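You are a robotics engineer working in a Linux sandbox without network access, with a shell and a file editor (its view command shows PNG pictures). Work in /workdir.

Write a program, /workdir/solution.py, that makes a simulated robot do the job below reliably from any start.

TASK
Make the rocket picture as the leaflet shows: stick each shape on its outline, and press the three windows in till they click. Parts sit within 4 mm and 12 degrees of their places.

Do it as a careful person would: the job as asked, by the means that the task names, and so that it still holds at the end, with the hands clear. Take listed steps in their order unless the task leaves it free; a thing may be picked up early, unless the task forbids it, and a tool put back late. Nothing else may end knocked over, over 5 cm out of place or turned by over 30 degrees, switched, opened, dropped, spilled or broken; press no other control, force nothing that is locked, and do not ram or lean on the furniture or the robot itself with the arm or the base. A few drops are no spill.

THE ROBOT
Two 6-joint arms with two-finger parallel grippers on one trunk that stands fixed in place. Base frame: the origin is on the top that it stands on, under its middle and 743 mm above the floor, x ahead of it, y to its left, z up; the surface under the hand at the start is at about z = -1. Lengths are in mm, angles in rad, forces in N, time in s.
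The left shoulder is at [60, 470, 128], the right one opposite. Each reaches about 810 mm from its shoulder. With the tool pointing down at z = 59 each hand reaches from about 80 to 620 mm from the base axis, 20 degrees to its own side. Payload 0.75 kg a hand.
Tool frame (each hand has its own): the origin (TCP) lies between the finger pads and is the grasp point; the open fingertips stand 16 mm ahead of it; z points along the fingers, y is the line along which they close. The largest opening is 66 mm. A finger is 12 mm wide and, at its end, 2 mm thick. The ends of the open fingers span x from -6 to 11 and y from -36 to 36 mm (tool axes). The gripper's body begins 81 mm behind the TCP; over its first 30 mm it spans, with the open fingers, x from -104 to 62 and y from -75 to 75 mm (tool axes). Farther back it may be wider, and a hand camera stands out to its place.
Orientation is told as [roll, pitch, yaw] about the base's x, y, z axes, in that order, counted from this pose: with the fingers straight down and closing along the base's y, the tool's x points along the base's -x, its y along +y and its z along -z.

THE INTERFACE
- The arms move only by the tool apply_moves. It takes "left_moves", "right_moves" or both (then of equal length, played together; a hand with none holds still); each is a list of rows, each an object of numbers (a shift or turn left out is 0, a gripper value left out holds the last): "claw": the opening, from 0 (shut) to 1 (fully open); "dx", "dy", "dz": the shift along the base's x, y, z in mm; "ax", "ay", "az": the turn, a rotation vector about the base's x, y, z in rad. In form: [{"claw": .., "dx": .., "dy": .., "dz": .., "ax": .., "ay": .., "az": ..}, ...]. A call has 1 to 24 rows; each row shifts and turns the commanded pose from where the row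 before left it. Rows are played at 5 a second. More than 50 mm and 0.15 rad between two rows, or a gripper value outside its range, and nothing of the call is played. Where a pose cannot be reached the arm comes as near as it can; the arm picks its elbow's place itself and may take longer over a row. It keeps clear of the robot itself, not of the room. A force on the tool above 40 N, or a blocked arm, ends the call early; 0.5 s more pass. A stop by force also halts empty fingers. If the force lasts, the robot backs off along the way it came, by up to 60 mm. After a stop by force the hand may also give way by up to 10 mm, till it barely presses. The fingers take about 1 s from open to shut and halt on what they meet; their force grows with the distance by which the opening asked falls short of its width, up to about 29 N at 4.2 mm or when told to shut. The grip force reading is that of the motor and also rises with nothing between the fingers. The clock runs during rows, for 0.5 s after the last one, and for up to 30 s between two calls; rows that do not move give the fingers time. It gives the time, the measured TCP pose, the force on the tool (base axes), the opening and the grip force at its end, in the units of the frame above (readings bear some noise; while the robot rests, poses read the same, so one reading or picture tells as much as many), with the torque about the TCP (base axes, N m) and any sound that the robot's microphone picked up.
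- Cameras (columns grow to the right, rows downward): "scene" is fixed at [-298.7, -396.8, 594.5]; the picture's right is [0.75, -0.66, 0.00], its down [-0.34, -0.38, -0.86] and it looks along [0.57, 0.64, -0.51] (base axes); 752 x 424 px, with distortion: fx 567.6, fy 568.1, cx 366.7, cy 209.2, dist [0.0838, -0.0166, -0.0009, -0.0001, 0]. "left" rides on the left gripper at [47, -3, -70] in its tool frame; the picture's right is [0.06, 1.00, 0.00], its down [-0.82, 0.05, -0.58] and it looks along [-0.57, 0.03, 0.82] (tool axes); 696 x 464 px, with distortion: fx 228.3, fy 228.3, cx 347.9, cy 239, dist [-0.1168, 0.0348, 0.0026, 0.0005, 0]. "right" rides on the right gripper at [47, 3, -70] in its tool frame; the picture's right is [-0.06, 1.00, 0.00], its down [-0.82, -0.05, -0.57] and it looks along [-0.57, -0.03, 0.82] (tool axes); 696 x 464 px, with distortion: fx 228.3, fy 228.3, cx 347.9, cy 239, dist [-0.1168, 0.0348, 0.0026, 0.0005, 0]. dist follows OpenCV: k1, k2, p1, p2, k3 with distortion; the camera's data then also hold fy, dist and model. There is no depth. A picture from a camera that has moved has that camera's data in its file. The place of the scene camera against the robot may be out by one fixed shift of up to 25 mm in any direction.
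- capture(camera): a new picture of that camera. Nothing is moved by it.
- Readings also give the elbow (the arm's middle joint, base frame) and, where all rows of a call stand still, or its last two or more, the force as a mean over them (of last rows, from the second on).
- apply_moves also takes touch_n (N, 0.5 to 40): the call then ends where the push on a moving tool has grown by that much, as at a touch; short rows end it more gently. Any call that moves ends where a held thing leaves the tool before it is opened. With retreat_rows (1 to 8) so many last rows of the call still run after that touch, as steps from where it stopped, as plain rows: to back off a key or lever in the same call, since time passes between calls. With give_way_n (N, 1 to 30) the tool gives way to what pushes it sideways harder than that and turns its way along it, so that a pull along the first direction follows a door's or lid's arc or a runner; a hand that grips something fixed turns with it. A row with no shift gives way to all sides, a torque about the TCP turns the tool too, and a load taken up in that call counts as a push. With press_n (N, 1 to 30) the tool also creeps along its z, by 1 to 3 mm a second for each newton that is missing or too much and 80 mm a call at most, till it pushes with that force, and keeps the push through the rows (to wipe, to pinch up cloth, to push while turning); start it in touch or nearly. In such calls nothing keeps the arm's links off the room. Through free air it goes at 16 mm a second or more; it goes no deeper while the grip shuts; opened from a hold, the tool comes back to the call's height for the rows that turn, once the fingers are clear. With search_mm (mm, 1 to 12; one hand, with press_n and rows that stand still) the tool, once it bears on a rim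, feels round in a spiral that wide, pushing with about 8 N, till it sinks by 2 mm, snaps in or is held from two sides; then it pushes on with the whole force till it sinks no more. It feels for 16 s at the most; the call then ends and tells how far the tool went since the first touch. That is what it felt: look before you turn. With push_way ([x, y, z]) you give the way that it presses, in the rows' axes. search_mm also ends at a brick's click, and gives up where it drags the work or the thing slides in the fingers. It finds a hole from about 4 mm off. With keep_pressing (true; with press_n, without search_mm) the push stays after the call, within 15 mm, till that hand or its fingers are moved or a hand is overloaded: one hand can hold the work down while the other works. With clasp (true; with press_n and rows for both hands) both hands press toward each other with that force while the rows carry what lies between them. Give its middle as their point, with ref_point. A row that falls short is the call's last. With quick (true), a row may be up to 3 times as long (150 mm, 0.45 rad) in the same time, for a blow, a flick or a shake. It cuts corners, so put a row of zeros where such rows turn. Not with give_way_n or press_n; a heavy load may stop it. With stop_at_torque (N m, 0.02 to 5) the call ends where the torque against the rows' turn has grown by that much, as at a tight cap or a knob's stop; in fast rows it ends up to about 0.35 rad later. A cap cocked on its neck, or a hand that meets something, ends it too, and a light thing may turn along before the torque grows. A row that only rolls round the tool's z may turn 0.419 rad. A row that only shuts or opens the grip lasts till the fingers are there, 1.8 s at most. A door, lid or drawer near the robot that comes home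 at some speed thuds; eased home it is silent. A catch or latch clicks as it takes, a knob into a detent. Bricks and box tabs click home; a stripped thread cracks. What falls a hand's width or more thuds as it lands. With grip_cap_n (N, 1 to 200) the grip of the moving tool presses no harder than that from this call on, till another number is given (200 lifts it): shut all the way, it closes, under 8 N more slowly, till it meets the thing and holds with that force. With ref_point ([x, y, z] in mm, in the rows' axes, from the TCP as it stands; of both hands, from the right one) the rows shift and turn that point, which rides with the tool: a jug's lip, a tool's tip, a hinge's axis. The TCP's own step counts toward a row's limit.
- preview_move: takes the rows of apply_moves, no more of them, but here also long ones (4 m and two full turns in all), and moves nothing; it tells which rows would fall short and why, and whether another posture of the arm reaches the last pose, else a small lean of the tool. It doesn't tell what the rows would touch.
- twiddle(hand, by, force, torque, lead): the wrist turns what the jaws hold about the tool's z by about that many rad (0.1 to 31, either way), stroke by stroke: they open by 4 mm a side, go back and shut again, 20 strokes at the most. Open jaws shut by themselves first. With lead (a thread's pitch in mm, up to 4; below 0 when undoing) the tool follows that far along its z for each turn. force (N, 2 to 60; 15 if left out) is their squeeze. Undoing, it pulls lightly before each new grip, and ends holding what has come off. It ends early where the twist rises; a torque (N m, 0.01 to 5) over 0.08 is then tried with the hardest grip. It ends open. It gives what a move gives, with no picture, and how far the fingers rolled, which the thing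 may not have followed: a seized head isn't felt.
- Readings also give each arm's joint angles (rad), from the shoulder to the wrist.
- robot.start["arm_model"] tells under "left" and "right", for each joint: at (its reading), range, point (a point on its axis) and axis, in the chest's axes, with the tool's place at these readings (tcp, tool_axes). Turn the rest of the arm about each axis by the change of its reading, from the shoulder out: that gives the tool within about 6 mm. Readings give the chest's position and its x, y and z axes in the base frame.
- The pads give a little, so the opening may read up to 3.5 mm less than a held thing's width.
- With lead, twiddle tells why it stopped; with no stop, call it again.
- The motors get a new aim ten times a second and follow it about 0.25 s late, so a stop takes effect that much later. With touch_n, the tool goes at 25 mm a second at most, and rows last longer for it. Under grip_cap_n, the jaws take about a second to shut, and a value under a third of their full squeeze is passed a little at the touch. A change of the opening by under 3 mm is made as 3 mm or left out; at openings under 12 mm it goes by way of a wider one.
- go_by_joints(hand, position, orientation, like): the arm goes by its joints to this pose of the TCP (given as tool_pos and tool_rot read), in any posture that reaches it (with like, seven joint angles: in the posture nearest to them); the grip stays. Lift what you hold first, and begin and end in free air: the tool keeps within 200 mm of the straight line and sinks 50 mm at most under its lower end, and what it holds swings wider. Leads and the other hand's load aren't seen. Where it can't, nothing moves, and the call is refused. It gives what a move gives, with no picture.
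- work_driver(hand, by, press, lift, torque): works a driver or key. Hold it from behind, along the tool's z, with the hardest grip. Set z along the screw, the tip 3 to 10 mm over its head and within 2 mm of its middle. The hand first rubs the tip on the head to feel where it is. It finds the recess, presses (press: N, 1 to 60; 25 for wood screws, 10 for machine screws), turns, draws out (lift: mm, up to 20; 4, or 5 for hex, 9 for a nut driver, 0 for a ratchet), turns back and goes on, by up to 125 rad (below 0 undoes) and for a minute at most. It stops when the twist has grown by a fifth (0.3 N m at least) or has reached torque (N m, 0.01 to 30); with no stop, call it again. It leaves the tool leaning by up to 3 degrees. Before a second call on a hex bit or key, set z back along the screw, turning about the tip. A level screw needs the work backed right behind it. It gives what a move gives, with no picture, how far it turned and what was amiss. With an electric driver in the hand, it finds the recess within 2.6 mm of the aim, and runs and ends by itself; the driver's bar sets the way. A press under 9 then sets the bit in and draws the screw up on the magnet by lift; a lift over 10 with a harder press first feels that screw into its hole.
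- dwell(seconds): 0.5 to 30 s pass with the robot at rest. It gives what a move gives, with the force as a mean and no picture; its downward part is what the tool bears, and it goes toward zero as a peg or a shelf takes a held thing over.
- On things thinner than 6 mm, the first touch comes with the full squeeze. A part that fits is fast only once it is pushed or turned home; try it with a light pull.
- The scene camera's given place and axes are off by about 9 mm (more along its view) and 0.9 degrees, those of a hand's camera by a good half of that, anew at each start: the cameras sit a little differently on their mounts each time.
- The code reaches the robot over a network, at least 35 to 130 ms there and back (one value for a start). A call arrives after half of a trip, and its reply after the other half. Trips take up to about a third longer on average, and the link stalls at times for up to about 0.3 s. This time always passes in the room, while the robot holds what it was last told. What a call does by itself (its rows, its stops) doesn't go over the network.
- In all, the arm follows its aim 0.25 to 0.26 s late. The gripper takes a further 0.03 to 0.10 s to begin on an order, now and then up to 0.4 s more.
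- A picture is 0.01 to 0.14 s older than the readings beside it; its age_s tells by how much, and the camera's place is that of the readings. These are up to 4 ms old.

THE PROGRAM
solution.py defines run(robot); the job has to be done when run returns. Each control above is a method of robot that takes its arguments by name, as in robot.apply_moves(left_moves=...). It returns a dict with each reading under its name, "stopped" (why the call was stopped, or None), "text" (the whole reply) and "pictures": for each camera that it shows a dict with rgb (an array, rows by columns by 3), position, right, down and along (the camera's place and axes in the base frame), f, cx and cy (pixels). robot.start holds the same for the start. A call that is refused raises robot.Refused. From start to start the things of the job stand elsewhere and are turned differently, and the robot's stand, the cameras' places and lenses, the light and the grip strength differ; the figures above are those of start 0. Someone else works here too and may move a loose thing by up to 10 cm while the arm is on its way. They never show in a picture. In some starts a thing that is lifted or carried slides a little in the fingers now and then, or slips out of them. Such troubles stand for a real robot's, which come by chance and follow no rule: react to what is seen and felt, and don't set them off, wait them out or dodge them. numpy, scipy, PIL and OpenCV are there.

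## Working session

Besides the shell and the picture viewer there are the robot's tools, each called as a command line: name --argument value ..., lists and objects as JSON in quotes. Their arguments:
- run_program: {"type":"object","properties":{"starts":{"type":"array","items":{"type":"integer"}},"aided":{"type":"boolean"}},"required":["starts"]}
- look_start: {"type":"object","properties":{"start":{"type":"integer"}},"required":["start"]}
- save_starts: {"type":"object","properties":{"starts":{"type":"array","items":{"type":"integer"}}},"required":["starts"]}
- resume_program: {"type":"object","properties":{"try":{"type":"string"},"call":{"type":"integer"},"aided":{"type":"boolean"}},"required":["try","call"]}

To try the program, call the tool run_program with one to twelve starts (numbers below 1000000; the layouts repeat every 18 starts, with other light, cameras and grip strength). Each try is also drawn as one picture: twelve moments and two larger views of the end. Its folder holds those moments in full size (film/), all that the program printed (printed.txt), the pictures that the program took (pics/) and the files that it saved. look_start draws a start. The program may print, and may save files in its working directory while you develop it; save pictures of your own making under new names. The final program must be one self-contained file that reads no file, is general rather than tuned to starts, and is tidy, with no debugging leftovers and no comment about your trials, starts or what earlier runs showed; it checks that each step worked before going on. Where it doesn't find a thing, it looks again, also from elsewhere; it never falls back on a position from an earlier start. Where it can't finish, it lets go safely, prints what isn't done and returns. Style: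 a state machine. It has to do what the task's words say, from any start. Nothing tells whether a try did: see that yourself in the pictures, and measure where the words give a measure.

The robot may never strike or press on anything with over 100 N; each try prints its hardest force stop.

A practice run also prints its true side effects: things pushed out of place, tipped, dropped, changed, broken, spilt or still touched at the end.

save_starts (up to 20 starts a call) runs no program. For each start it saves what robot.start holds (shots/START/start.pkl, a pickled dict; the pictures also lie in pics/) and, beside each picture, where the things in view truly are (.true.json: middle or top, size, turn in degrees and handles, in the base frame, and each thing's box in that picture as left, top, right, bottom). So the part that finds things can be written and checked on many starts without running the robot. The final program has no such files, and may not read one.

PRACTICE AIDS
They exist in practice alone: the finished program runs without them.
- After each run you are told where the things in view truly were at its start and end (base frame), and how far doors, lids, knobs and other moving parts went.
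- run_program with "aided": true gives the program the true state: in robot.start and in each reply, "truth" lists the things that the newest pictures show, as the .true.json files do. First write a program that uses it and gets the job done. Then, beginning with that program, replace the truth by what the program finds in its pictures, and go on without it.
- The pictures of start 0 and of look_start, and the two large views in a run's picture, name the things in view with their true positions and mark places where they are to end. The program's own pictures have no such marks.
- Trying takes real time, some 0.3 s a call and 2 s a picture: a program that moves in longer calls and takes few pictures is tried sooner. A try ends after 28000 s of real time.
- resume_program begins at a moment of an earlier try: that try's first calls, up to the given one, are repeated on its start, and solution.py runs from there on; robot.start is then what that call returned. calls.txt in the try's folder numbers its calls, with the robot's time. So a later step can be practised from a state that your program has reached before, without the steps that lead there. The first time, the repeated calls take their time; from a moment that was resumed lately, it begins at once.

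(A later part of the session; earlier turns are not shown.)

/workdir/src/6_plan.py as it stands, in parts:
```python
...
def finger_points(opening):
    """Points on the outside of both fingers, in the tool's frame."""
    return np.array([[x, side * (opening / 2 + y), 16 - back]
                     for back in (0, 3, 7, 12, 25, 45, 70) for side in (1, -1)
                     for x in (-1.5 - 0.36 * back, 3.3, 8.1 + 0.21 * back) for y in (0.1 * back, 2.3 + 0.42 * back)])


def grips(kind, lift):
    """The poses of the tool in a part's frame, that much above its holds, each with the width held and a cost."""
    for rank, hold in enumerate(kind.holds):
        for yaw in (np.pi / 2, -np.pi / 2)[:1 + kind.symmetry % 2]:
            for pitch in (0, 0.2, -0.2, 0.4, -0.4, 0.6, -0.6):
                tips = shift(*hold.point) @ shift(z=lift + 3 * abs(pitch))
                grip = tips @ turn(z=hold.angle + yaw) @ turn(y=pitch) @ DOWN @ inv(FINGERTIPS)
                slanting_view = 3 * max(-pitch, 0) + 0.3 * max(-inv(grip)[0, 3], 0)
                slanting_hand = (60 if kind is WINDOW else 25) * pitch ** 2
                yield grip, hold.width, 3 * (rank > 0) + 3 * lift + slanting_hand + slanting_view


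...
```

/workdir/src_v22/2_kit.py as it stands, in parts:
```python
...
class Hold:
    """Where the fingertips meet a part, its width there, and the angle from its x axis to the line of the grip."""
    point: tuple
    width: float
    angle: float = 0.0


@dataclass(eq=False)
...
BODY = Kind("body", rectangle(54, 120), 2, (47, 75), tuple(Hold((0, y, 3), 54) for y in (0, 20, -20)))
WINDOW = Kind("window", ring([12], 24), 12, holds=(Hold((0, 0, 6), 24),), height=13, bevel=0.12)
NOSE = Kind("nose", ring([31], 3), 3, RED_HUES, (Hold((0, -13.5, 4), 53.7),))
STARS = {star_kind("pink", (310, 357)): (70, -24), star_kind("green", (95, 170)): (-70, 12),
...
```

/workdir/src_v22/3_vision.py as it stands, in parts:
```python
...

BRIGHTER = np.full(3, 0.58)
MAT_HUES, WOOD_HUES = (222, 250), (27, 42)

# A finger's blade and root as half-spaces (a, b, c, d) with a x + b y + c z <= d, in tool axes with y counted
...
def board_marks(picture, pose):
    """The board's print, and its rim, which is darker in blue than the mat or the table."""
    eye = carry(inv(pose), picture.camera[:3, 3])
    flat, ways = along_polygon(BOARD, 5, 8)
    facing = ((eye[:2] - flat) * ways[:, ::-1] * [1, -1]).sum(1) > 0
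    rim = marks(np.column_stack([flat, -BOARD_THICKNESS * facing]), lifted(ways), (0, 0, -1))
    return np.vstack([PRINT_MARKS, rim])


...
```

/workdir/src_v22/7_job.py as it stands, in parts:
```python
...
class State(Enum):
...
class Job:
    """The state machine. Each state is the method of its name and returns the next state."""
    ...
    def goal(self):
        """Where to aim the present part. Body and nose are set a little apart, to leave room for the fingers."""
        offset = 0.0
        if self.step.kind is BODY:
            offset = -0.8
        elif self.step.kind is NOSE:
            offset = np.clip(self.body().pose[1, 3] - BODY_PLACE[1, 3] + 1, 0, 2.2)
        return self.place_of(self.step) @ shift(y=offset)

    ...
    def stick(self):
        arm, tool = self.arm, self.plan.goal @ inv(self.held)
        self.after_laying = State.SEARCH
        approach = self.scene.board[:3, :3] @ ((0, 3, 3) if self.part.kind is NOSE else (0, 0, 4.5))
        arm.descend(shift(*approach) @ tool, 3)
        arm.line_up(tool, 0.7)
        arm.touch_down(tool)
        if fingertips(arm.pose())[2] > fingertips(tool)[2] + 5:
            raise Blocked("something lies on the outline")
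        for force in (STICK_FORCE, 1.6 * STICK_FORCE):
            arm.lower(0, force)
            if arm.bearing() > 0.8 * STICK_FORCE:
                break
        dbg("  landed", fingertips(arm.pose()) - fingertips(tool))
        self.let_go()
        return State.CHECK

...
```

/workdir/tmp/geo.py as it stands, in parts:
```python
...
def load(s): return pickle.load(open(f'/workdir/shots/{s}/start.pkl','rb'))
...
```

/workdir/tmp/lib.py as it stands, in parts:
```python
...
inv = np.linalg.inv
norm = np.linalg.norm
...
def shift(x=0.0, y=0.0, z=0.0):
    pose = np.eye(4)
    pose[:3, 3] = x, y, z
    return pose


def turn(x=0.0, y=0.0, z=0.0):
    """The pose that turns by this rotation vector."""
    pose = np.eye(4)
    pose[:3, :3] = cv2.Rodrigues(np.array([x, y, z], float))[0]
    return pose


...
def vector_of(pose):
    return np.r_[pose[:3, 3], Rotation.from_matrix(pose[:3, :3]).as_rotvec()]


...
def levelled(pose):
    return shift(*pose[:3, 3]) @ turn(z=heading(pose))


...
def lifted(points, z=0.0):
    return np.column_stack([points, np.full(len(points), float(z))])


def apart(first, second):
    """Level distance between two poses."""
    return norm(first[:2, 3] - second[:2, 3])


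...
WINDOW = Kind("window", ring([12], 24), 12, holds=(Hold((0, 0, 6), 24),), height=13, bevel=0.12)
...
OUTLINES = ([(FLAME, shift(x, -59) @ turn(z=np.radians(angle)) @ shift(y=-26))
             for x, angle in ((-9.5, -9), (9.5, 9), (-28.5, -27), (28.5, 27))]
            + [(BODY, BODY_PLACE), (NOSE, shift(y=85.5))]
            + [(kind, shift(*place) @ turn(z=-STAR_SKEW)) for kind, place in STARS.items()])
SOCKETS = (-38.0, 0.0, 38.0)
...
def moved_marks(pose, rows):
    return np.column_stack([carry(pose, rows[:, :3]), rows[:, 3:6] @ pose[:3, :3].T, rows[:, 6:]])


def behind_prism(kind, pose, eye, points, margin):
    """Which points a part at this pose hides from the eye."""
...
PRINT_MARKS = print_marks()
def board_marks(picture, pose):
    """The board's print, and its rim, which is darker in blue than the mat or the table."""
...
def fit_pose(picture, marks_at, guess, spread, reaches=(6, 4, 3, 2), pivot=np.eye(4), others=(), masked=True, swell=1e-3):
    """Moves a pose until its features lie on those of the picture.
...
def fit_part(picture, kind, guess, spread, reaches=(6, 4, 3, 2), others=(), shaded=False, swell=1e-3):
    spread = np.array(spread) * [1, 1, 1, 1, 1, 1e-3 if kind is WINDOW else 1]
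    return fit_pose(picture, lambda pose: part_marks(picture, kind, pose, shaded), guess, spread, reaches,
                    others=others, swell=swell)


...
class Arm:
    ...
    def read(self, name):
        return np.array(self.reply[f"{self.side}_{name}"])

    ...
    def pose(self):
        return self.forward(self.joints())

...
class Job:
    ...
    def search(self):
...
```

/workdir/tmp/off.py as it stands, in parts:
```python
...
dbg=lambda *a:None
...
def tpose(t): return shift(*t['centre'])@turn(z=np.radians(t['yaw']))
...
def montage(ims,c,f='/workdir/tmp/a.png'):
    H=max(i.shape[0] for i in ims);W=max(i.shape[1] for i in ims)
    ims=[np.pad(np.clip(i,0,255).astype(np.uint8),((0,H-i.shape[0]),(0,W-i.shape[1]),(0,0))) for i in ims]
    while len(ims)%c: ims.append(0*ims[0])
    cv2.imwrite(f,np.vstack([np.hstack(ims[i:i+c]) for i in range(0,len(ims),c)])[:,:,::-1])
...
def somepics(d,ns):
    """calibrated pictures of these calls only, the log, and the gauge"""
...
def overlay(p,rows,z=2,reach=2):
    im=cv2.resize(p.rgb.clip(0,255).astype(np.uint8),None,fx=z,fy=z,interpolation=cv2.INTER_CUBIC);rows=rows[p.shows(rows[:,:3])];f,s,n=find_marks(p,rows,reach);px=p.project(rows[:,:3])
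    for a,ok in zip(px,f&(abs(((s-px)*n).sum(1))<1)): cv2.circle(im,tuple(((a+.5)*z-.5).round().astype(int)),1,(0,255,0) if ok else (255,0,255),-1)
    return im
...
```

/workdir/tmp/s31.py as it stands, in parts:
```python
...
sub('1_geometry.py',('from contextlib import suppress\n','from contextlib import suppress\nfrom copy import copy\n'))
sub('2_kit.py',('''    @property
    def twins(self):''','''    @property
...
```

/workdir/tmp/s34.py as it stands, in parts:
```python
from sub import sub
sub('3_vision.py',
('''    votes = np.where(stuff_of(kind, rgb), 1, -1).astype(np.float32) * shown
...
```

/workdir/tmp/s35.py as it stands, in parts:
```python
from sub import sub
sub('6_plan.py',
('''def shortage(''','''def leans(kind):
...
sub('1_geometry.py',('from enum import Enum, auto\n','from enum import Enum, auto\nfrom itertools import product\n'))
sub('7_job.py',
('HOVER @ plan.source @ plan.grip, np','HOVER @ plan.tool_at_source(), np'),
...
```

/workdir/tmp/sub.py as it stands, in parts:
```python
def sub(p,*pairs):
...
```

```bash
cd /workdir && awk -F'[][]' '$2>=432 && $2<=565' runs/038_start52/dbg.txt | grep -E 'board|placed|REVIEW|FIND|STICK' | cut -c1-130 | sed 's/  */ /g'; cat tmp/off.py | head -70
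```

```text
[434] board [-0.31 0.09 0.43 0.16 -0.02 -0.05] 92 0.95
[434] placed [-0.61 -0.01 -0. ] 0.5 47 0.8 0.0 gold star
[434] REVIEW None
[436] board [ 0.11 -4.1 -1.42 0.01 -0.01 -0.26] 112 0.61
[436] board [ 0.15 -0.72 -1.47 0.03 0.01 -0.24] 137 1.0
[436] placed [ 1.96 -0.75 0. ] 0.4 53 1.0 0.0 flame
[438] board [-0.74 -3.62 2.06 0.09 0.01 -0.7 ] 88 0.52
[438] board [-0.76 -3.63 2.07 0.09 0.01 -0.71] 88 0.52
[438] FIND_BOARD None
[440] board [ 0.49 -1.72 0.62 -0.03 -0.02 -0.14] 136 0.83
[440] REVIEW None
[442] board [-0.37 -1.95 -0.57 0.04 -0.02 0.13] 112 0.73
[442] placed [1.38 2.69 0.01] 0.4 53 1.0 0.0 flame
[444] board [-0.87 0.48 2.34 0.09 -0.05 -0. ] 80 0.88
[444] placed [1.8 1.78 0. ] 0.2 53 1.0 0.0 flame
[446] board [ 0.4 -0.11 -2.15 0. 0.01 -0.05] 120 0.88
[446] placed [-1.61 2.62 0.01] 0.6 53 1.0 0.0 flame
[448] board [-0.26 -0.58 0.01 -0.05 -0.04 -0.35] 79 0.9
[448] placed [3. 2.34 0.01] 0.5 53 1.0 0.0 flame
[459] board [ 1.13 1.71 -1.2 -0.02 -0.06 0.35] 51 0.86
[459] STICK flame
[471] board [ 0.21 -1.04 -0.19 -0.08 -0.11 -0.33] 66 0.84
[471] placed [0.34 0.11 0.01] 0.1 53 0.91 0.0 flame
[471] REVIEW None
[473] board [-0.51 -0.83 1.1 0.04 -0.01 0.39] 109 0.65
[473] board [-0.51 -0.85 1.1 0.04 -0.02 0.39] 109 0.65
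[473] FIND_BOARD None
[475] board [-0.18 2.03 0.89 -0. -0.01 0.26] 119 0.76
[475] REVIEW None
[477] board [-0.39 -2.76 0.36 0.03 -0.02 0.16] 106 0.62
[477] board [-0.39 -2.82 0.34 0.04 -0.02 0.16] 108 0.61
[477] FIND_BOARD None
[479] board [-0.16 -0.18 0.53 -0. -0.02 -0.03] 121 0.79
[479] REVIEW None
[481] board [-0.4 -2.57 -0.29 0.06 -0.02 0.13] 109 0.61
[481] board [-0.34 -2.47 -0.27 0.04 -0.02 0.15] 112 0.72
[481] placed [1.47 2.59 0.01] 0.3 53 1.0 0.0 flame
[483] board [-0.65 -0. 2.27 0.09 -0.06 0.01] 83 0.83
[483] placed [1.9 1.71 0. ] 0.4 53 1.0 0.0 flame
[485] board [ 0.45 0.05 -2.01 0.01 0.01 -0.04] 120 0.92
[485] placed [-1.54 2.65 0.01] 0.6 53 1.0 0.0 flame
[487] board [ 0.61 -0.19 0.09 0.07 -0.02 0.08] 114 0.87
[487] placed [0.96 0.92 0.01] 0.3 53 1.0 0.0 flame
[489] board [-0.34 3.18 0.45 -0.11 -0.09 -0.32] 105 0.89
[489] placed [ 1.3 0.66 -0.09] 0.5 154 1.0 0.0 body
[491] board [ 0.21 0.59 -0.85 0.12 -0.02 0.28] 118 0.96
[491] placed [0.03 2.59 0. ] 0.2 75 1.0 0.0 nose
[493] board [ 0.06 -1.85 -1.05 -0.01 -0.05 -0.02] 71 0.67
[493] board [ 0.03 -2.03 -1.07 0.01 -0.06 -0.06] 73 0.69
[493] FIND_BOARD None
[495] board [ 0.41 -1.19 0.02 0.01 -0. -0.19] 119 0.77
[495] REVIEW None
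[497] board [-0.21 -2.32 0.14 0.05 -0.01 0.24] 106 0.65
[497] board [-0.21 -2.36 0.13 0.05 -0.02 0.24] 105 0.64
[497] FIND_BOARD None
[499] board [-0.28 -0.23 0.6 -0. -0.01 0.01] 121 0.79
[499] REVIEW None
[501] board [-0.26 -2.23 -0.38 0.03 -0.02 0.16] 107 0.62
[501] board [-0.26 -2.26 -0.39 0.04 -0.02 0.16] 108 0.62
[501] FIND_BOARD None
[503] board [-0.04 0.41 -0.31 -0. -0.01 0.09] 126 0.81
[503] REVIEW None
[505] board [-0.25 -2.31 -0.27 0.04 -0.02 0.1 ] 111 0.64
[505] board [-0.25 -2.35 -0.27 0.03 -0.02 0.1 ] 111 0.63
[505] FIND_BOARD None
[507] board [ 0.16 -0.56 0.21 -0. -0.01 0.06] 128 0.83
[507] REVIEW None
[509] board [-0.37 -2.05 -0.49 -0. -0.03 0.06] 110 0.63
[509] board [-0.35 -2.07 -0.49 0.01 -0.03 0.06] 110 0.62
[509] FIND_BOARD None
[511] board [-0.08 -0.02 0.31 -0.03 -0.02 -0.02] 126 0.81
[511] REVIEW None
[513] board [-0.19 -1.93 -0.59 0.01 -0.02 0.06] 109 0.68
[513] board [-0.19 -1.96 -0.59 0.01 -0.02 0.06] 109 0.66
[513] FIND_BOARD None
[515] board [-0.07 0.09 -0.37 -0. -0.02 0.05] 131 0.85
[515] REVIEW None
[517] board [-0.39 -2.16 -0.2 0.02 -0.02 0.04] 111 0.65
[517] board [-0.41 -2.18 -0.21 0.02 -0.02 0.03] 112 0.65
[517] FIND_BOARD None
[519] board [ 0.13 0.22 0.07 -0.01 -0.02 -0.09] 129 0.84
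[519] REVIEW None
[521] board [-0.46 -2.2 -0.4 0.01 -0.01 0.11] 107 0.61
[521] board [-0.45 -2.24 -0.4 0.01 -0.02 0.11] 107 0.6
[521] FIND_BOARD None
[523] board [ 0.09 -0.27 0.05 0. -0.02 0.01] 127 0.82
[523] REVIEW None
[525] board [-0.51 -1.75 -0.3 0.03 -0.01 0.13] 108 0.64
[525] board [-0.5 -1.74 -0.3 0.03 -0.02 0.13] 108 0.65
[525] FIND_BOARD None
[527] board [-0.19 0.23 -0.38 -0.01 -0.01 0.01] 125 0.81
[527] REVIEW None
[529] board [-0.26 -2.44 -0.08 0.06 -0.02 0.1 ] 109 0.66
[529] board [-0.26 -2.51 -0.1 0.05 -0.02 0.1 ] 109 0.65
[529] FIND_BOARD None
[531] board [ 0.14 -0.07 0.39 -0. -0.02 -0.02] 126 0.82
[531] REVIEW None
[533] board [-0.5 -2.4 -0.31 0.03 -0.02 0.12] 109 0.59
[533] board [-0.52 -2.35 -0.3 0.02 -0.02 0.1 ] 110 0.63
[533] FIND_BOARD None
[535] board [ 0.28 0.25 -0.31 0.01 -0.01 0. ] 124 0.81
[535] REVIEW None
[537] board [-0.81 -2.38 -0.01 0.04 -0.01 0.13] 109 0.57
[537] board [-0.82 -2.39 -0.01 0.04 -0.02 0.13] 110 0.58
[537] FIND_BOARD None
[539] board [-0.28 -0.15 -0.04 -0. -0.01 -0.04] 123 0.79
[539] REVIEW None
[541] board [-0.58 -2.36 -0.17 0.04 -0.01 0.17] 108 0.61
[541] board [-0.59 -2.37 -0.17 0.04 -0.02 0.17] 108 0.62
[541] FIND_BOARD None
[543] board [-0.13 0.15 -0.14 0.02 -0.01 0.06] 125 0.81
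[543] REVIEW None
[545] board [-0.4 -2.46 0.02 0.04 -0.02 0.1 ] 109 0.64
[545] board [-0.44 -2.5 0.05 0.04 -0.02 0.08] 110 0.64
[545] FIND_BOARD None
[547] board [ 0.18 -0.46 0.22 -0.02 -0.01 0.04] 127 0.82
[547] REVIEW None
[549] board [-0.68 -1.99 -0.2 0.04 -0.01 0.06] 108 0.6
[549] board [-0.69 -2.03 -0.18 0.04 -0.02 0.05] 109 0.6
[549] FIND_BOARD None
[551] board [-0.25 -0.07 0.27 -0.01 -0.01 -0.02] 127 0.81
[551] REVIEW None
[553] board [-0.46 -1.93 -0.53 0.04 -0.01 0.11] 107 0.64
[553] board [-0.45 -1.96 -0.53 0.04 -0.02 0.11] 108 0.64
[553] FIND_BOARD None
[555] board [ 0.12 -0.35 0.79 -0. -0.02 -0.08] 141 0.91
[555] REVIEW None
[557] board [-0.78 -1.36 -1.09 -0. -0.02 0.15] 110 0.63
[557] board [-0.78 -1.37 -1.08 0. -0.02 0.16] 110 0.62
[557] FIND_BOARD None
[559] board [ 0.26 0.24 -0.84 0. -0.01 0.12] 128 0.83
import sys,glob,pickle,time;sys.path.insert(0,'/workdir/tmp')
exec(compile(''.join(open(f).read() for f in sorted(glob.glob('/workdir/src/[1-9]*.py'))),'/workdir/tmp/lib.py','exec'))
dbg=lambda *a:None
np.set_printoptions(precision=2,suppress=True,linewidth=200)
class Fake:
    def __init__(s,start): s.start=start
NMAX=10**6
def loadlog(d):
    log=pickle.load(open(d+"/log.pkl","rb"))[:NMAX]
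    for l in log:
        if 'png' in l:
            for p in l['r']['pictures'].values(): p['rgb']=cv2.imdecode(l['png'],1);p['n']=l['n']
    return log
def loadrun(d):
    log=loadlog(d);rb=Fake(log[0]['r']);arms={s:Arm(rb,s) for s in('left','right')};pics=[];truth={}
    for l in log:
        for t in l['r'].get('truth',[]): truth[(t['name'],round(t['centre'][0]/4),round(t['centre'][1]/4))]=t
        if 'left_tool_pos' in l['r']:
            for a in arms.values(): a.reply=l['r']
        if l['call']=='capture' and l['kw']['camera']!='scene':
            c=l['kw']['camera'];pics.append(Picture(l['r']['pictures'][c],arms[c]))
    return arms,pics,list(truth.values())
def tpose(t): return shift(*t['centre'])@turn(z=np.radians(t['yaw']))
def calibrated(d):
    arms,pics,truth=loadrun(d);c=pickle.load(open(d+'/cal.pkl','rb'))
    for s,a in arms.items(): a.mount,a.zero,a.gains=c[s]
    for p in pics: p.refresh()
    return arms,pics,truth,c['board']
SURV=sorted(glob.glob('/workdir/runs/00[78]_*'))
def montage(ims,c,f='/workdir/tmp/a.png'):
    H=max(i.shape[0] for i in ims);W=max(i.shape[1] for i in ims)
    ims=[np.pad(np.clip(i,0,255).astype(np.uint8),((0,H-i.shape[0]),(0,W-i.shape[1]),(0,0))) for i in ims]
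    while len(ims)%c: ims.append(0*ims[0])
    cv2.imwrite(f,np.vstack([np.hstack(ims[i:i+c]) for i in range(0,len(ims),c)])[:,:,::-1])
def gauge(truth,board):
    B=tpose([t for t in truth if t['name']=='picture board'][0])@shift(z=2);return board@inv(B)
def jointlog(d):
    """per apply_moves call: n, side, joints before, aims (joint space per row), joints after, wrench"""
    log=pickle.load(open(d+'/log.pkl','rb'));rb=Fake(log[0]['r']);arms={s:Arm(rb,s) for s in('left','right')};out=[]
    for l in log[1:]:
        if l['call']=='go_by_joints': a=arms[l['kw']['hand']];a.aim=a.reading()
        if l['call']=='apply_moves':
            s='left' if 'left_moves' in l['kw'] else 'right';a=arms[s];q0=a.inverse(a.reading());A=[]
            for r in l['kw'][s+'_moves']: a.aim=stepped(a.aim,np.array([r.get(k,0) for k in ROW_KEYS]));A.append(a.inverse(a.aim))
            a.reply=l['r'];out.append((l['n'],a,q0,np.array(A),a.inverse(a.reading()),np.r_[a.read('wrist_force'),a.read('ft_torque')*1000],a.read('joint angles')[[0,1,3,4,5,6]]))
        if 'left_tool_pos' in l['r']:
            for a in arms.values(): a.reply=l['r']
    return out
Picture.n=property(lambda s:s.data['n'])
def somepics(d,ns):
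    """calibrated pictures of these calls only, the log, and the gauge"""
    log=pickle.load(open(d+'/log.pkl','rb'));c=pickle.load(open(d+'/cal.pkl','rb'));rb=Fake(log[0]['r']);arms={s:Arm(rb,s) for s in('left','right')};pics={}
    for s,a in arms.items(): a.mount,a.zero,a.gains=c[s]
    for l in log:
        if 'left_tool_pos' in l['r']:
            for a in arms.values(): a.reply=l['r']
        if l['n'] in ns and 'png' in l:
            s=l['kw']['camera'];p=dict(l['r']['pictures'][s],rgb=cv2.imdecode(l['png'],1),n=l['n']);pics[l['n']]=Picture(p,arms[s])
    T=[t for l in log[:30] for t in l['r'].get('truth',[])]
    return pics,log,(gauge(T,c['board']) if T else c['board'])
def overlay(p,rows,z=2,reach=2):
    im=cv2.resize(p.rgb.clip(0,255).astype(np.uint8),None,fx=z,fy=z,interpolation=cv2.INTER_CUBIC);rows=rows[p.shows(rows[:,:3])];f,s,n=find_marks(p,rows,reach);px=p.project(rows[:,:3])
    for a,ok in zip(px,f&(abs(((s-px)*n).sum(1))<1)): cv2.circle(im,tuple(((a+.5)*z-.5).round().astype(int)),1,(0,255,0) if ok else (255,0,255),-1)
    return im
def filepics(d,count=14,ref='/workdir/runs/026_start26'):
    import json
    start=pickle.load(open(ref+'/log.pkl','rb'))[0]['r'];c=pickle.load(open(d+'/cal.pkl','rb'))
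    arms={s:Arm(Fake(start),s) for s in('left','right')};pics=[]
    for s,a in arms.items(): a.mount,a.zero,a.gains=c[s]
    for f in sorted(glob.glob(d+'/pics/*t.png'))[2:2+count]:
```

```bash
cd /workdir && cat > tmp/q62.py <<'E'
from off import *
d='/workdir/runs/038_start52'
pics,log,G=somepics(d,[442,440])
T=pickle.load(open(d+'/end.pkl','rb'))
B=G@tpose(T[0])@shift(z=2)
ims=[]
for n,p in sorted(pics.items())[1:]:
    others=[(k,B@q) for k,q in OUTLINES]
    fit=fit_pose(p,lambda pose:board_marks(p,pose),B,[4.5,4.5,2,.004,.004,.02],(9,6,4,2,2),np.eye(4),others)
    print(n,vector_of(inv(B)@fit.pose),fit.count,fit.share)
    rows=moved_marks(fit.pose,board_marks(p,fit.pose));sh=np.ones(len(rows),bool)
    for k,q in others: sh&=~behind_prism(k,q,p.camera[:3,3],rows[:,:3],2.5)
    ims.append(overlay(p,rows[sh]))
montage(ims,1)
E
cd tmp && timeout 200 python q62.py
```

```text
442 [ 0.48 -3.07 -0.55  0.   -0.   -0.01] 111 0.7115384615384616
```

View /workdir/tmp/a.png

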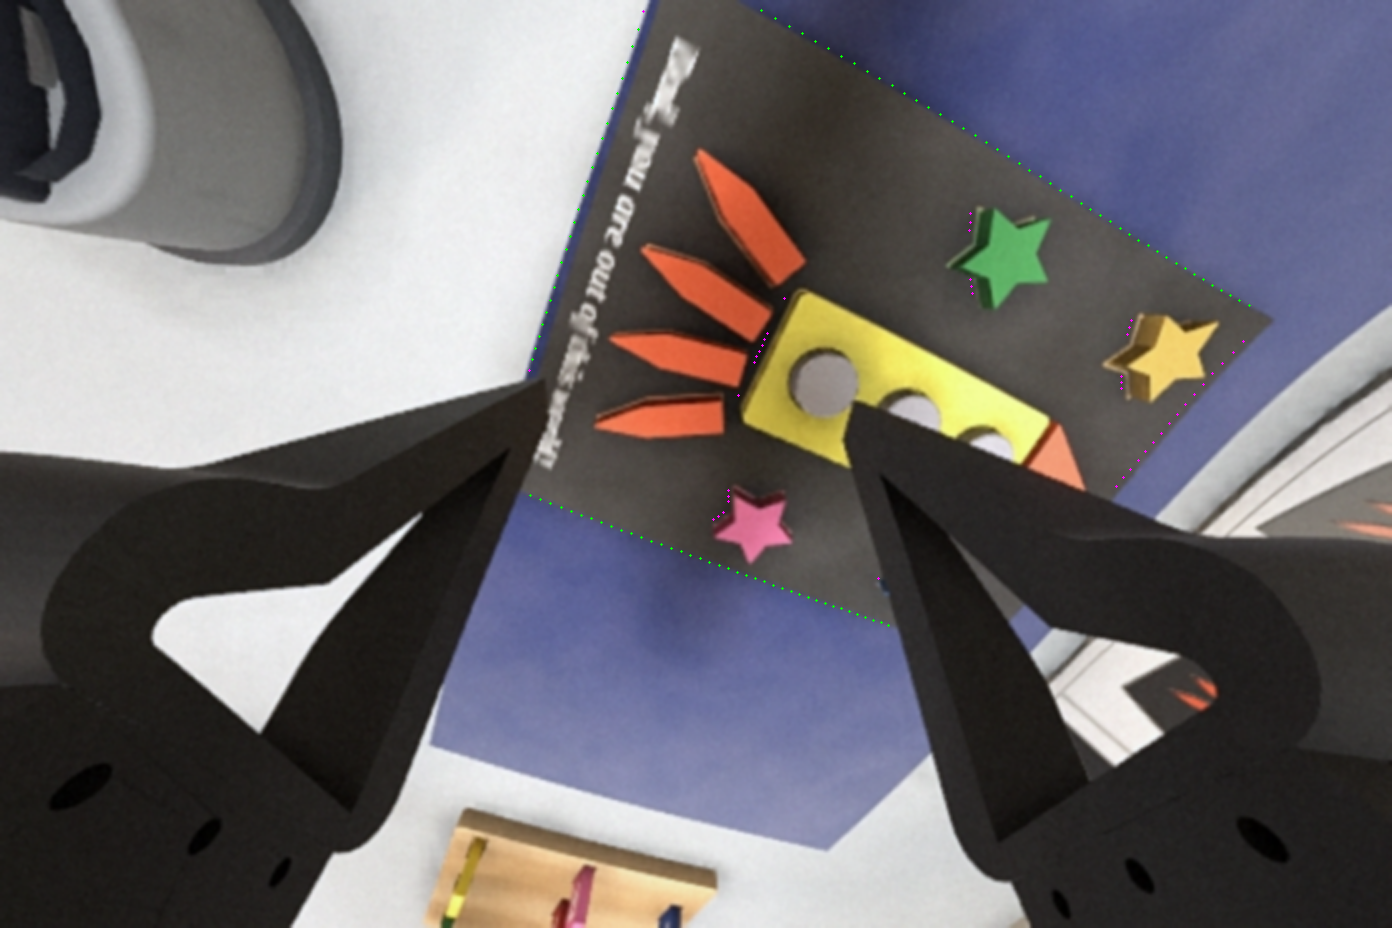

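```bash
cd /workdir && cat > tmp/q63.py <<'E'
from off import *
import re,off
for d in sorted(glob.glob('/workdir/runs/03[078]_*')+glob.glob('/workdir/runs/029_*')):
    txt=open(d+'/dbg.txt').read()
    m=re.search(r'\[(\d+)\] REVIEW',txt)
    if not m: continue
    ns=sorted({int(x) for x in re.findall(r'\[(\d+)\]   board',txt) if int(x)>int(m.group(1))})[:14]
    pics,log,G=somepics(d,ns)
    T=pickle.load(open(d+'/end.pkl','rb'));B=G@tpose(T[0])@shift(z=2);others=[(k,B@q) for k,q in OUTLINES]
    o=[]
    for tint in ((0,0,-1),(.3,.3,-1),(.38,.38,-1)):
        def bm(p,pose):
            r=board_marks(p,pose);r[len(PRINT_MARKS):,6:9]=tint;return r
        R=[]
        for n,p in pics.items():
            f=fit_pose(p,lambda pose:bm(p,pose),B,[4.5,4.5,2,.004,.004,.02],(9,6,4,2,2),np.eye(4),others);R.append([f.share,*vector_of(inv(B)@f.pose)[:3]])
        o.append(np.array(R))
    print(d[-12:],*[f'{r[:,0].min():.2f}/{r[:,0].mean():.2f}' for r in o],'diff',[np.round(norm((r-o[0])[:,1:3],axis=1).max(),1).item() for r in o[1:]],(o[2]-o[0])[:,3].mean().round(1))
E
cd tmp && timeout 550 python q63.py
```

```text
/029_start37 0.48/0.84 0.90/0.97 0.86/0.96 diff [5.5, 5.5] -1.3
/029_start39 0.93/0.97 1.00/1.00 1.00/1.00 diff [0.7, 0.8] -0.3
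/029_start41 0.92/0.97 0.99/1.00 1.00/1.00 diff [0.5, 0.6] -0.3
/029_start42 0.62/0.77 0.97/0.99 0.98/1.00 diff [5.0, 5.0] -0.9
/030_start40 0.94/0.98 1.00/1.00 1.00/1.00 diff [0.8, 0.8] -0.4
/030_start43 0.79/0.96 1.00/1.00 1.00/1.00 diff [0.9, 0.9] -0.2
/030_start44 0.88/0.94 0.99/1.00 0.99/1.00 diff [0.4, 0.5] -0.2
/030_start45 0.92/0.97 0.99/1.00 0.99/1.00 diff [0.9, 1.0] -0.2
/030_start47 0.91/0.96 0.99/1.00 0.99/1.00 diff [0.4, 0.5] -0.2
37_start1003 0.89/0.97 0.96/1.00 0.97/1.00 diff [0.7, 0.7] -0.3
/037_start46 0.68/0.91 0.88/0.98 0.90/0.98 diff [0.6, 0.7] -0.2
/038_start48 0.77/0.89 0.85/0.96 0.86/0.97 diff [0.9, 1.1] -0.4
/038_start49 0.90/0.97 0.98/1.00 0.98/1.00 diff [0.8, 0.9] -0.3
/038_start50 0.90/0.98 0.98/1.00 0.98/1.00 diff [0.3, 0.4] -0.3
/038_start51 0.73/0.88 0.89/0.95 0.92/0.98 diff [0.9, 1.0] -0.2
/038_start52 0.60/0.75 0.85/0.96 0.96/0.99 diff [3.6, 3.5] -0.9
/038_start53 0.92/0.97 0.96/1.00 0.96/1.00 diff [0.6, 0.7] -0.3
```

```bash
cd /workdir && cat > tmp/q64.py <<'E'
from off import *
import re,collections
TI=((0,0,-1),(.25,.25,-1),(.35,.35,-1))
R=collections.defaultdict(list)
for d in sorted(glob.glob('/workdir/runs/03[078]_*')+glob.glob('/workdir/runs/029_*')):
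    txt=open(d+'/dbg.txt').read()
    if 'REVIEW' not in txt: continue
    ns=[int(x) for x in re.findall(r'\[(\d+)\]   placed',txt[txt.rindex('REVIEW'):])]
    if len(ns)!=10: continue
    pics,log,G=somepics(d,ns)
    T=pickle.load(open(d+'/end.pkl','rb'));B=G@tpose(T[0])@shift(z=2);others=[(k,B@q) for k,q in OUTLINES]
    for i,(n,(k,q)) in enumerate(zip(ns,OUTLINES)):
        p=pics[n];c=k.name.split()[-1][0].replace('b','r')
        tr=min((inv(tpose(T[0]))@tpose(t)@shift(y={'s':-1.81,'n':-7.75}.get(c,0)) for t in T if t['name'][0]==c),key=lambda r:apart(r,q))
        if apart(tr,q)>6: continue
        for tint in TI:
            def bm(p,pose):
                r=board_marks(p,pose);r[len(PRINT_MARKS):,6:9]=tint;return r
            f=fit_pose(p,lambda pose:bm(p,pose),B,[4.5,4.5,2,.004,.004,.02],(9,6,4,2,2),q,others);b=levelled(f.pose@q)@inv(q)
            g=max((fit_part(p,k,b@q,[3,3,.3,.01,.01,.1],(6,4,2,2),[(WINDOW,b@shift(0,8+y,7)) for y in SOCKETS],s,.5) for s in (0,1)),key=lambda e:e.count)
            R[i,tint].append((inv(b)@g.pose@shift(z=10))[:2,3]-tr[:2,3])
np.set_printoptions(precision=1)
for i in range(10): print(OUTLINES[i][0].name,*[f'{np.mean(R[i,t],0)}±{np.std(R[i,t],0)}' for t in TI])
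print([np.percentile(norm(np.vstack([R[i,t] for i in range(10)]),axis=1),[50,90,100]).round(2).tolist() for t in TI])
E
cd tmp && timeout 550 python q64.py
```

```text
flame [ 0.2 -0.4]±[0.5 0.4] [ 0.  -0.4]±[0.4 0.4] [-0.  -0.4]±[0.4 0.4]
flame [ 0.1 -0.3]±[0.6 0.4] [ 0.1 -0.4]±[0.6 0.4] [ 0.1 -0.4]±[0.5 0.4]
flame [ 0.3 -0.2]±[0.5 0.7] [ 0.  -0.2]±[0.5 0.7] [-0.  -0.2]±[0.5 0.7]
flame [-0.  0.]±[0.7 0.6] [ 0.1 -0.3]±[0.6 0.6] [ 0.1 -0.3]±[0.6 0.6]
body [0.2 0.1]±[0.4 0.7] [0.1 0. ]±[0.4 0.6] [0.1 0. ]±[0.4 0.6]
nose [ 0.1 -0.2]±[0.7 0.6] [0.2 0.1]±[0.7 0.5] [0.2 0.1]±[0.7 0.5]
pink star [-0.2  0.2]±[0.5 0.7] [0.  0.2]±[0.5 0.7] [0.1 0.2]±[0.5 0.7]
green star [ 0.9 -0.2]±[0.5 0.5] [ 0.5 -0.1]±[0.5 0.6] [ 0.4 -0.1]±[0.5 0.6]
blue star [-0.2 -0.1]±[0.7 0.7] [-0.1  0. ]±[0.6 0.7] [-0.   0.1]±[0.6 0.7]
gold star [ 0.7 -0.5]±[0.8 0.6] [ 0.3 -0.2]±[0.8 0.6] [ 0.2 -0.1]±[0.8 0.5]
[[0.74, 1.53, 2.55], [0.74, 1.31, 2.23], [0.73, 1.27, 2.12]]
```

```bash
cd /workdir && cat > tmp/p1.py <<'E'
from sub import sub
sub('3_vision.py',
 ('''"""The board's print, and its rim, which is darker in blue than the mat or the table."""''','''"""The board's print and its rim."""'''),
 ('lifted(ways), (0, 0, -1))','lifted(ways), BOARD_TINT)'),
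 ('BRIGHTER = np.full(3, 0.58)\n','BRIGHTER = np.full(3, 0.58)\nBOARD_TINT = (0.35, 0.35, -1)  # Tells the board from both mat and table, and does not take the mat for the board.\n'))
sub('2_kit.py',
 ('''    """Where the fingertips meet a part, its width there, and the angle from its x axis to the line of the grip."""
''','''    """Where the fingertips meet a part, and its width there.

    The angle lies between the part's x axis and the line of the grip; the hand leans toward the part's y.
    """
'''),
 ('    angle: float = 0.0\n','    angle: float = 0.0\n    lean: float = 0.0\n'),
 ('Hold((0, -13.5, 4), 53.7)','Hold((0, -13.7, 4.5), 53.7, lean=0.3)'))
sub('6_plan.py',
 ('@ shift(z=lift + 3 * abs(pitch))\n','@ shift(z=lift + 3 * abs(pitch)) @ turn(x=-hold.lean)\n'),
 ('for back in (0, 3, 7, 12, 25, 45, 70)','for back in (0, 3, 6, 12, 25, 45, 70)'))
sub('7_job.py',
 ('offset = -0.8','offset = -1.0'),
 ('BODY_PLACE[1, 3] + 1, 0, 2.2)','BODY_PLACE[1, 3] + 1.6, 0, 2.2)'),
 ('((0, 3, 3) if','((0, 2, 3.5) if'))
E
cd tmp && python p1.py && cat > e30.py <<'E'

_init = Job.__init__
def _i(self, robot):
    _init(self, robot); self.steps = [s for s in self.steps if s.kind in (BODY, NOSE)]
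Job.__init__ = _i
_check = Job.check
def _c(self):
    s = _check(self)
    if s is State.TICK_OFF and self.step.kind is NOSE and self.step.tries < 3:
        self.planner.tried.clear(); return State.CHOOSE
    return s
Job.check = _c
E
cd .. && ./build.sh tmp/e30.py
```

```text
(no output)
```

run_program --starts '[45,47,48,51,52,53]' --aided true

```text
start 45: the program ran to its end; ended at 262 s after 128 calls; force stops 0; side effects: none; picture: runs/039_start45/film.png
truly, at the start (base frame, mm): picture board middle [343.0, 115.0, -3.0], turned -96.0 degrees; rocket body middle [363.0, 277.0, 0.0], turned -106.0 degrees; nose cone middle [473.0, -221.0, -1.0], turned -96.0 degrees; flame shape middle [136.0, 102.0, -2.0], turned -116.0 degrees; flame shape middle [99.0, 301.0, -2.0], turned -24.0 degrees; flame shape middle [54.0, -93.0, -2.0], turned 100.0 degrees; flame shape middle [413.0, -68.0, 0.0], turned -180.0 degrees; star shape middle [400.0, -136.0, 0.0], turned 48.0 degrees; star shape middle [421.0, 394.0, 0.0], turned 13.0 degrees; star shape middle [283.0, -91.0, 0.0], turned -86.0 degrees; star shape middle [286.0, 413.0, 0.0], turned 97.0 degrees; window disc middle [124.0, 4.0, 0.0], turned -92.0 degrees; window disc middle [368.0, -78.0, 1.0], turned 94.0 degrees; window disc middle [111.0, -186.0, 0.0], turned -72.0 degrees; letter tile middle [294.0, -285.0, 20.0], turned -96.0 degrees; letter tile middle [209.0, -277.0, 20.0], turned -96.0 degrees
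truly, at the end (base frame, mm): picture board middle [342.0, 116.0, -3.0], turned -96.0 degrees; rocket body middle [350.0, 114.0, 4.0], turned -96.0 degrees; nose cone middle [426.0, 115.0, 4.0], turned 24.0 degrees; flame shape middle [136.0, 102.0, -2.0], turned -116.0 degrees; flame shape middle [99.0, 301.0, -2.0], turned -24.0 degrees; flame shape middle [54.0, -93.0, -2.0], turned 100.0 degrees; flame shape middle [413.0, -68.0, 0.0], turned -180.0 degrees; star shape middle [400.0, -136.0, 0.0], turned 48.0 degrees; star shape middle [421.0, 394.0, 0.0], turned 13.0 degrees; star shape middle [283.0, -91.0, 0.0], turned -86.0 degrees; star shape middle [286.0, 413.0, 0.0], turned 97.0 degrees; window disc middle [124.0, 4.0, 0.0], turned -92.0 degrees; window disc middle [368.0, -78.0, 1.0], turned 94.0 degrees; window disc middle [111.0, -186.0, 0.0], turned -72.0 degrees; letter tile middle [281.0, -408.0, 20.0], turned -96.0 degrees; letter tile middle [369.0, -386.0, 20.0], turned -96.0 degrees
JUDGE 2/13 r1.2/0 n2.3/0 f120.7/29!! f214.4/99!! f269.0/169!! f218.8/111!! s178.7/0!! s216.4/35!! s143.1/10!! s240.4/23!! w220.6/3!! w190.2/4!! w365.5/3!!

start 47: the program ran to its end; ended at 328 s after 155 calls; force stops 0; side effects: none; picture: runs/039_start47/film.png
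truly, at the start (base frame, mm): picture board middle [329.0, 39.0, 1.0], turned -91.0 degrees; rocket body middle [344.0, 272.0, 4.0], turned -178.0 degrees; nose cone middle [368.0, -196.0, 4.0], turned -169.0 degrees; flame shape middle [237.0, 306.0, 4.0], turned -54.0 degrees; flame shape middle [447.0, 267.0, 4.0], turned -22.0 degrees; flame shape middle [115.0, -97.0, 2.0], turned -12.0 degrees; flame shape middle [141.0, 28.0, 2.0], turned -36.0 degrees; star shape middle [417.0, -110.0, 4.0], turned 118.0 degrees; star shape middle [25.0, 116.0, 2.0], turned 147.0 degrees; star shape middle [135.0, -172.0, 2.0], turned -124.0 degrees; star shape middle [276.0, 208.0, 4.0], turned -73.0 degrees; window disc middle [117.0, -31.0, 4.0], turned 131.0 degrees; window disc middle [122.0, 107.0, 4.0], turned 106.0 degrees; window disc middle [270.0, -104.0, 5.0], turned -119.0 degrees; leaflet middle [597.0, -2.0, 130.0], turned -91.0 degrees; letter tile middle [311.0, -364.0, 24.0], turned -91.0 degrees
truly, at the end (base frame, mm): picture board middle [323.0, 37.0, 1.0], turned -90.0 degrees; rocket body middle [329.0, 37.0, 8.0], turned -90.0 degrees; nose cone middle [417.0, 37.0, 8.0], turned -91.0 degrees; flame shape middle [237.0, 306.0, 4.0], turned -54.0 degrees; flame shape middle [447.0, 267.0, 4.0], turned -22.0 degrees; flame shape middle [115.0, -97.0, 2.0], turned -12.0 degrees; flame shape middle [141.0, 28.0, 2.0], turned -36.0 degrees; star shape middle [417.0, -110.0, 4.0], turned 118.0 degrees; star shape middle [25.0, 116.0, 2.0], turned 147.0 degrees; star shape middle [135.0, -172.0, 2.0], turned -124.0 degrees; star shape middle [276.0, 208.0, 4.0], turned -73.0 degrees; window disc middle [117.0, -31.0, 4.0], turned 131.0 degrees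; window disc middle [122.0, 107.0, 4.0], turned 106.0 degrees; window disc middle [270.0, -104.0, 5.0], turned -119.0 degrees; letter tile middle [309.0, -426.0, 24.0], turned -91.0 degrees; letter tile middle [308.0, -488.0, 24.0], turned -91.0 degrees
Stopped in LIFT: stopped in row 8 (left hand): the held thing left the tool; the commanded pose is now the measured one
JUDGE 2/13 r2.0/0 n0.8/1 f228.7/63!! f280.2/95!! f156.9/51!! f97.4/45!! s83.6/8!! s309.2/21!! s215.5/34!! s117.4/17!! w188.7/3!! w184.8/3!! w142.9/4!!

start 48: the program ran to its end; ended at 340 s after 161 calls; force stops 0; side effects: none; picture: runs/039_start48/film.png
truly, at the start (base frame, mm): picture board middle [357.0, 52.0, 0.0], turned -89.0 degrees; rocket body middle [302.0, 278.0, 3.0], turned -29.0 degrees; nose cone middle [366.0, -201.0, 3.0], turned 53.0 degrees; flame shape middle [118.0, -74.0, 1.0], turned 132.0 degrees; flame shape middle [409.0, 308.0, 3.0], turned -123.0 degrees; flame shape middle [158.0, -256.0, 1.0], turned -109.0 degrees; flame shape middle [144.0, 91.0, 1.0], turned 157.0 degrees; star shape middle [254.0, -103.0, 3.0], turned 75.0 degrees; star shape middle [76.0, 77.0, 1.0], turned 131.0 degrees; star shape middle [230.0, -291.0, 2.0], turned -25.0 degrees; star shape middle [159.0, 321.0, 1.0], turned 173.0 degrees; window disc middle [121.0, -136.0, 3.0], turned 92.0 degrees; window disc middle [292.0, -208.0, 4.0], turned 42.0 degrees; window disc middle [450.0, -94.0, 4.0], turned 47.0 degrees; letter tile middle [333.0, -370.0, 23.0], turned -91.0 degrees; letter tile middle [417.0, -403.0, 23.0], turned -91.0 degrees
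truly, at the end (base frame, mm): picture board middle [358.0, 50.0, 0.0], turned -89.0 degrees; rocket body middle [365.0, 50.0, 7.0], turned 91.0 degrees; nose cone middle [452.0, 52.0, 7.0], turned -89.0 degrees; flame shape middle [118.0, -73.0, 1.0], turned 133.0 degrees; flame shape middle [409.0, 308.0, 3.0], turned -123.0 degrees; flame shape middle [158.0, -256.0, 1.0], turned -109.0 degrees; flame shape middle [144.0, 91.0, 1.0], turned 157.0 degrees; star shape middle [254.0, -103.0, 3.0], turned 75.0 degrees; star shape middle [76.0, 77.0, 1.0], turned 131.0 degrees; star shape middle [230.0, -291.0, 2.0], turned -25.0 degrees; star shape middle [159.0, 321.0, 1.0], turned 173.0 degrees; window disc middle [121.0, -136.0, 3.0], turned 92.0 degrees; window disc middle [292.0, -208.0, 4.0], turned 42.0 degrees; window disc middle [450.0, -94.0, 4.0], turned 47.0 degrees; letter tile middle [332.0, -432.0, 23.0], turned -91.0 degrees; letter tile middle [333.0, -370.0, 23.0], turned -91.0 degrees
JUDGE 2/13 r1.0/0 n0.9/0 f178.2/165!! f256.8/7!! f289.6/47!! f131.2/87!! s115.0/20!! s276.1/4!! s292.1/8!! s291.5/26!! w277.9/3!! w260.0/4!! w151.9/4!!

start 51: the program ran to its end; ended at 316 s after 155 calls; force stops 0; side effects: none; picture: runs/039_start51/film.png
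truly, at the start (base frame, mm): picture board middle [319.0, 42.0, -5.0], turned -76.0 degrees; rocket body middle [333.0, 231.0, -2.0], turned -51.0 degrees; nose cone middle [398.0, -119.0, -2.0], turned -163.0 degrees; flame shape middle [162.0, 277.0, -2.0], turned 57.0 degrees; flame shape middle [225.0, 455.0, -4.0], turned -23.0 degrees; flame shape middle [115.0, -82.0, -4.0], turned 126.0 degrees; flame shape middle [98.0, 35.0, -4.0], turned 94.0 degrees; star shape middle [315.0, -105.0, -2.0], turned 8.0 degrees; star shape middle [233.0, 322.0, -2.0], turned -133.0 degrees; star shape middle [166.0, -133.0, -4.0], turned -51.0 degrees; star shape middle [87.0, 238.0, -4.0], turned -20.0 degrees; window disc middle [265.0, -228.0, -1.0], turned -156.0 degrees; window disc middle [253.0, -145.0, -1.0], turned -77.0 degrees; window disc middle [319.0, -218.0, -1.0], turned -1.0 degrees; letter tile middle [380.0, -319.0, 18.0], turned -80.0 degrees; letter tile middle [296.0, -334.0, 18.0], turned -80.0 degrees
truly, at the end (base frame, mm): picture board middle [319.0, 40.0, -5.0], turned -76.0 degrees; rocket body middle [326.0, 42.0, 2.0], turned -76.0 degrees; nose cone middle [401.0, 54.0, 2.0], turned 164.0 degrees; flame shape middle [162.0, 277.0, -2.0], turned 57.0 degrees; flame shape middle [225.0, 455.0, -4.0], turned -23.0 degrees; flame shape middle [115.0, -82.0, -4.0], turned 126.0 degrees; flame shape middle [98.0, 35.0, -4.0], turned 94.0 degrees; star shape middle [315.0, -105.0, -2.0], turned 8.0 degrees; star shape middle [233.0, 322.0, -2.0], turned -133.0 degrees; star shape middle [166.0, -133.0, -4.0], turned -51.0 degrees; star shape middle [87.0, 238.0, -4.0], turned -20.0 degrees; window disc middle [265.0, -228.0, -1.0],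 turned -156.0 degrees; window disc middle [253.0, -145.0, -1.0], turned -77.0 degrees; window disc middle [319.0, -218.0, -1.0], turned -1.0 degrees; letter tile middle [318.0, -456.0, 18.0], turned -80.0 degrees; letter tile middle [307.0, -395.0, 18.0], turned -80.0 degrees
JUDGE 2/13 r0.8/0 n1.4/0 f228.0/160!! f395.8/80!! f148.1/175!! f133.7/163!! s73.1/12!! s227.7/15!! s178.9/25!! s259.7/16!! w261.9/4!! w181.5/4!! w252.4/4!!

start 52: the program ran to its end; ended at 271 s after 129 calls; force stops 0; side effects: none; picture: runs/039_start52/film.png
truly, at the start (base frame, mm): picture board middle [288.0, 66.0, -5.0], turned -77.0 degrees; rocket body middle [-15.0, 268.0, -4.0], turned -12.0 degrees; nose cone middle [373.0, -106.0, -2.0], turned -154.0 degrees; flame shape middle [186.0, 277.0, -2.0], turned -145.0 degrees; flame shape middle [294.0, 280.0, -2.0], turned 51.0 degrees; flame shape middle [92.0, -97.0, -4.0], turned -116.0 degrees; star shape middle [342.0, -192.0, -2.0], turned -130.0 degrees; star shape middle [190.0, 184.0, -2.0], turned -39.0 degrees; star shape middle [236.0, -137.0, -2.0], turned -178.0 degrees; star shape middle [124.0, 283.0, -2.0], turned -161.0 degrees; window disc middle [392.0, -277.0, -2.0], turned -58.0 degrees; window disc middle [477.0, -169.0, -1.0], turned 70.0 degrees; window disc middle [73.0, 10.0, -2.0], turned -6.0 degrees; leaflet middle [561.0, 132.0, 124.0], turned -77.0 degrees; letter tile middle [285.0, -348.0, 18.0], turned -77.0 degrees; letter tile middle [368.0, -329.0, 18.0], turned -77.0 degrees
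truly, at the end (base frame, mm): picture board middle [288.0, 66.0, -5.0], turned -77.0 degrees; rocket body middle [295.0, 67.0, 2.0], turned 103.0 degrees; nose cone middle [370.0, 78.0, 2.0], turned 163.0 degrees; flame shape middle [186.0, 277.0, -2.0], turned -145.0 degrees; flame shape middle [294.0, 280.0, -2.0], turned 51.0 degrees; flame shape middle [37.0, 129.0, -4.0], turned 56.0 degrees; flame shape middle [92.0, -97.0, -4.0], turned -116.0 degrees; star shape middle [342.0, -192.0, -2.0], turned -130.0 degrees; star shape middle [190.0, 184.0, -2.0], turned -39.0 degrees; star shape middle [236.0, -137.0, -2.0], turned -178.0 degrees; star shape middle [124.0, 283.0, -2.0], turned -161.0 degrees; window disc middle [392.0, -277.0, -2.0], turned -58.0 degrees; window disc middle [477.0, -169.0, -1.0], turned 70.0 degrees; window disc middle [73.0, 10.0, -2.0], turned -6.0 degrees; letter tile middle [299.0, -408.0, 18.0], turned -77.0 degrees; letter tile middle [313.0, -468.0, 18.0], turned -77.0 degrees
JUDGE 2/13 r1.1/0 n1.0/0 f190.6/41!! f215.4/155!! f167.3/160!! f163.4/66!! s192.9/19!! s105.5/34!! s135.1/29!! s218.2/12!! w358.0/3!! w284.6/4!! w192.2/3!!

start 53: the program ran to its end; ended at 273 s after 135 calls; force stops 0; side effects: none; picture: runs/039_start53/film.png
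truly, at the start (base frame, mm): picture board middle [336.0, 72.0, -5.0], turned -86.0 degrees; rocket body middle [307.0, 287.0, -2.0], turned 16.0 degrees; nose cone middle [454.0, -116.0, -2.0], turned 123.0 degrees; flame shape middle [179.0, 279.0, -2.0], turned -173.0 degrees; flame shape middle [396.0, 411.0, -2.0], turned 2.0 degrees; flame shape middle [289.0, -152.0, -2.0], turned 39.0 degrees; flame shape middle [128.0, -184.0, -3.0], turned 165.0 degrees; star shape middle [372.0, -89.0, -2.0], turned 163.0 degrees; star shape middle [312.0, 430.0, -3.0], turned -51.0 degrees; star shape middle [326.0, -237.0, -2.0], turned 31.0 degrees; star shape middle [205.0, 430.0, -3.0], turned 0.0 degrees; window disc middle [93.0, 57.0, -2.0], turned 123.0 degrees; window disc middle [134.0, 129.0, -2.0], turned -134.0 degrees; window disc middle [415.0, -198.0, 0.0], turned -21.0 degrees; leaflet middle [606.0, 94.0, 124.0], turned -86.0 degrees; letter tile middle [358.0, -330.0, 19.0], turned -86.0 degrees
truly, at the end (base frame, mm): picture board middle [334.0, 72.0, -5.0], turned -86.0 degrees; rocket body middle [342.0, 72.0, 2.0], turned 94.0 degrees; nose cone middle [417.0, 85.0, 2.0], turned 34.0 degrees; flame shape middle [179.0, 279.0, -2.0], turned -173.0 degrees; flame shape middle [396.0, 411.0, -2.0], turned 2.0 degrees; flame shape middle [289.0, -152.0, -2.0], turned 39.0 degrees; flame shape middle [128.0, -184.0, -3.0], turned 165.0 degrees; star shape middle [372.0, -89.0, -2.0], turned 163.0 degrees; star shape middle [312.0, 430.0, -3.0], turned -51.0 degrees; star shape middle [326.0, -237.0, -2.0], turned 31.0 degrees; star shape middle [205.0, 430.0, -3.0], turned 0.0 degrees; window disc middle [93.0, 57.0, -2.0], turned 123.0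 degrees; window disc middle [134.0, 129.0, -2.0], turned -134.0 degrees; window disc middle [415.0, -198.0, 0.0], turned -21.0 degrees; letter tile middle [283.0, -460.0, 19.0], turned -86.0 degrees; letter tile middle [367.0, -454.0, 19.0], turned -86.0 degrees
JUDGE 2/13 r0.6/0 n2.1/0 f186.3/60!! f338.1/115!! f181.3/98!! f245.4/136!! s101.2/33!! s287.8/35!! s239.3/27!! s316.3/14!! w211.5/3!! w180.0/3!! w275.5/5!!
```

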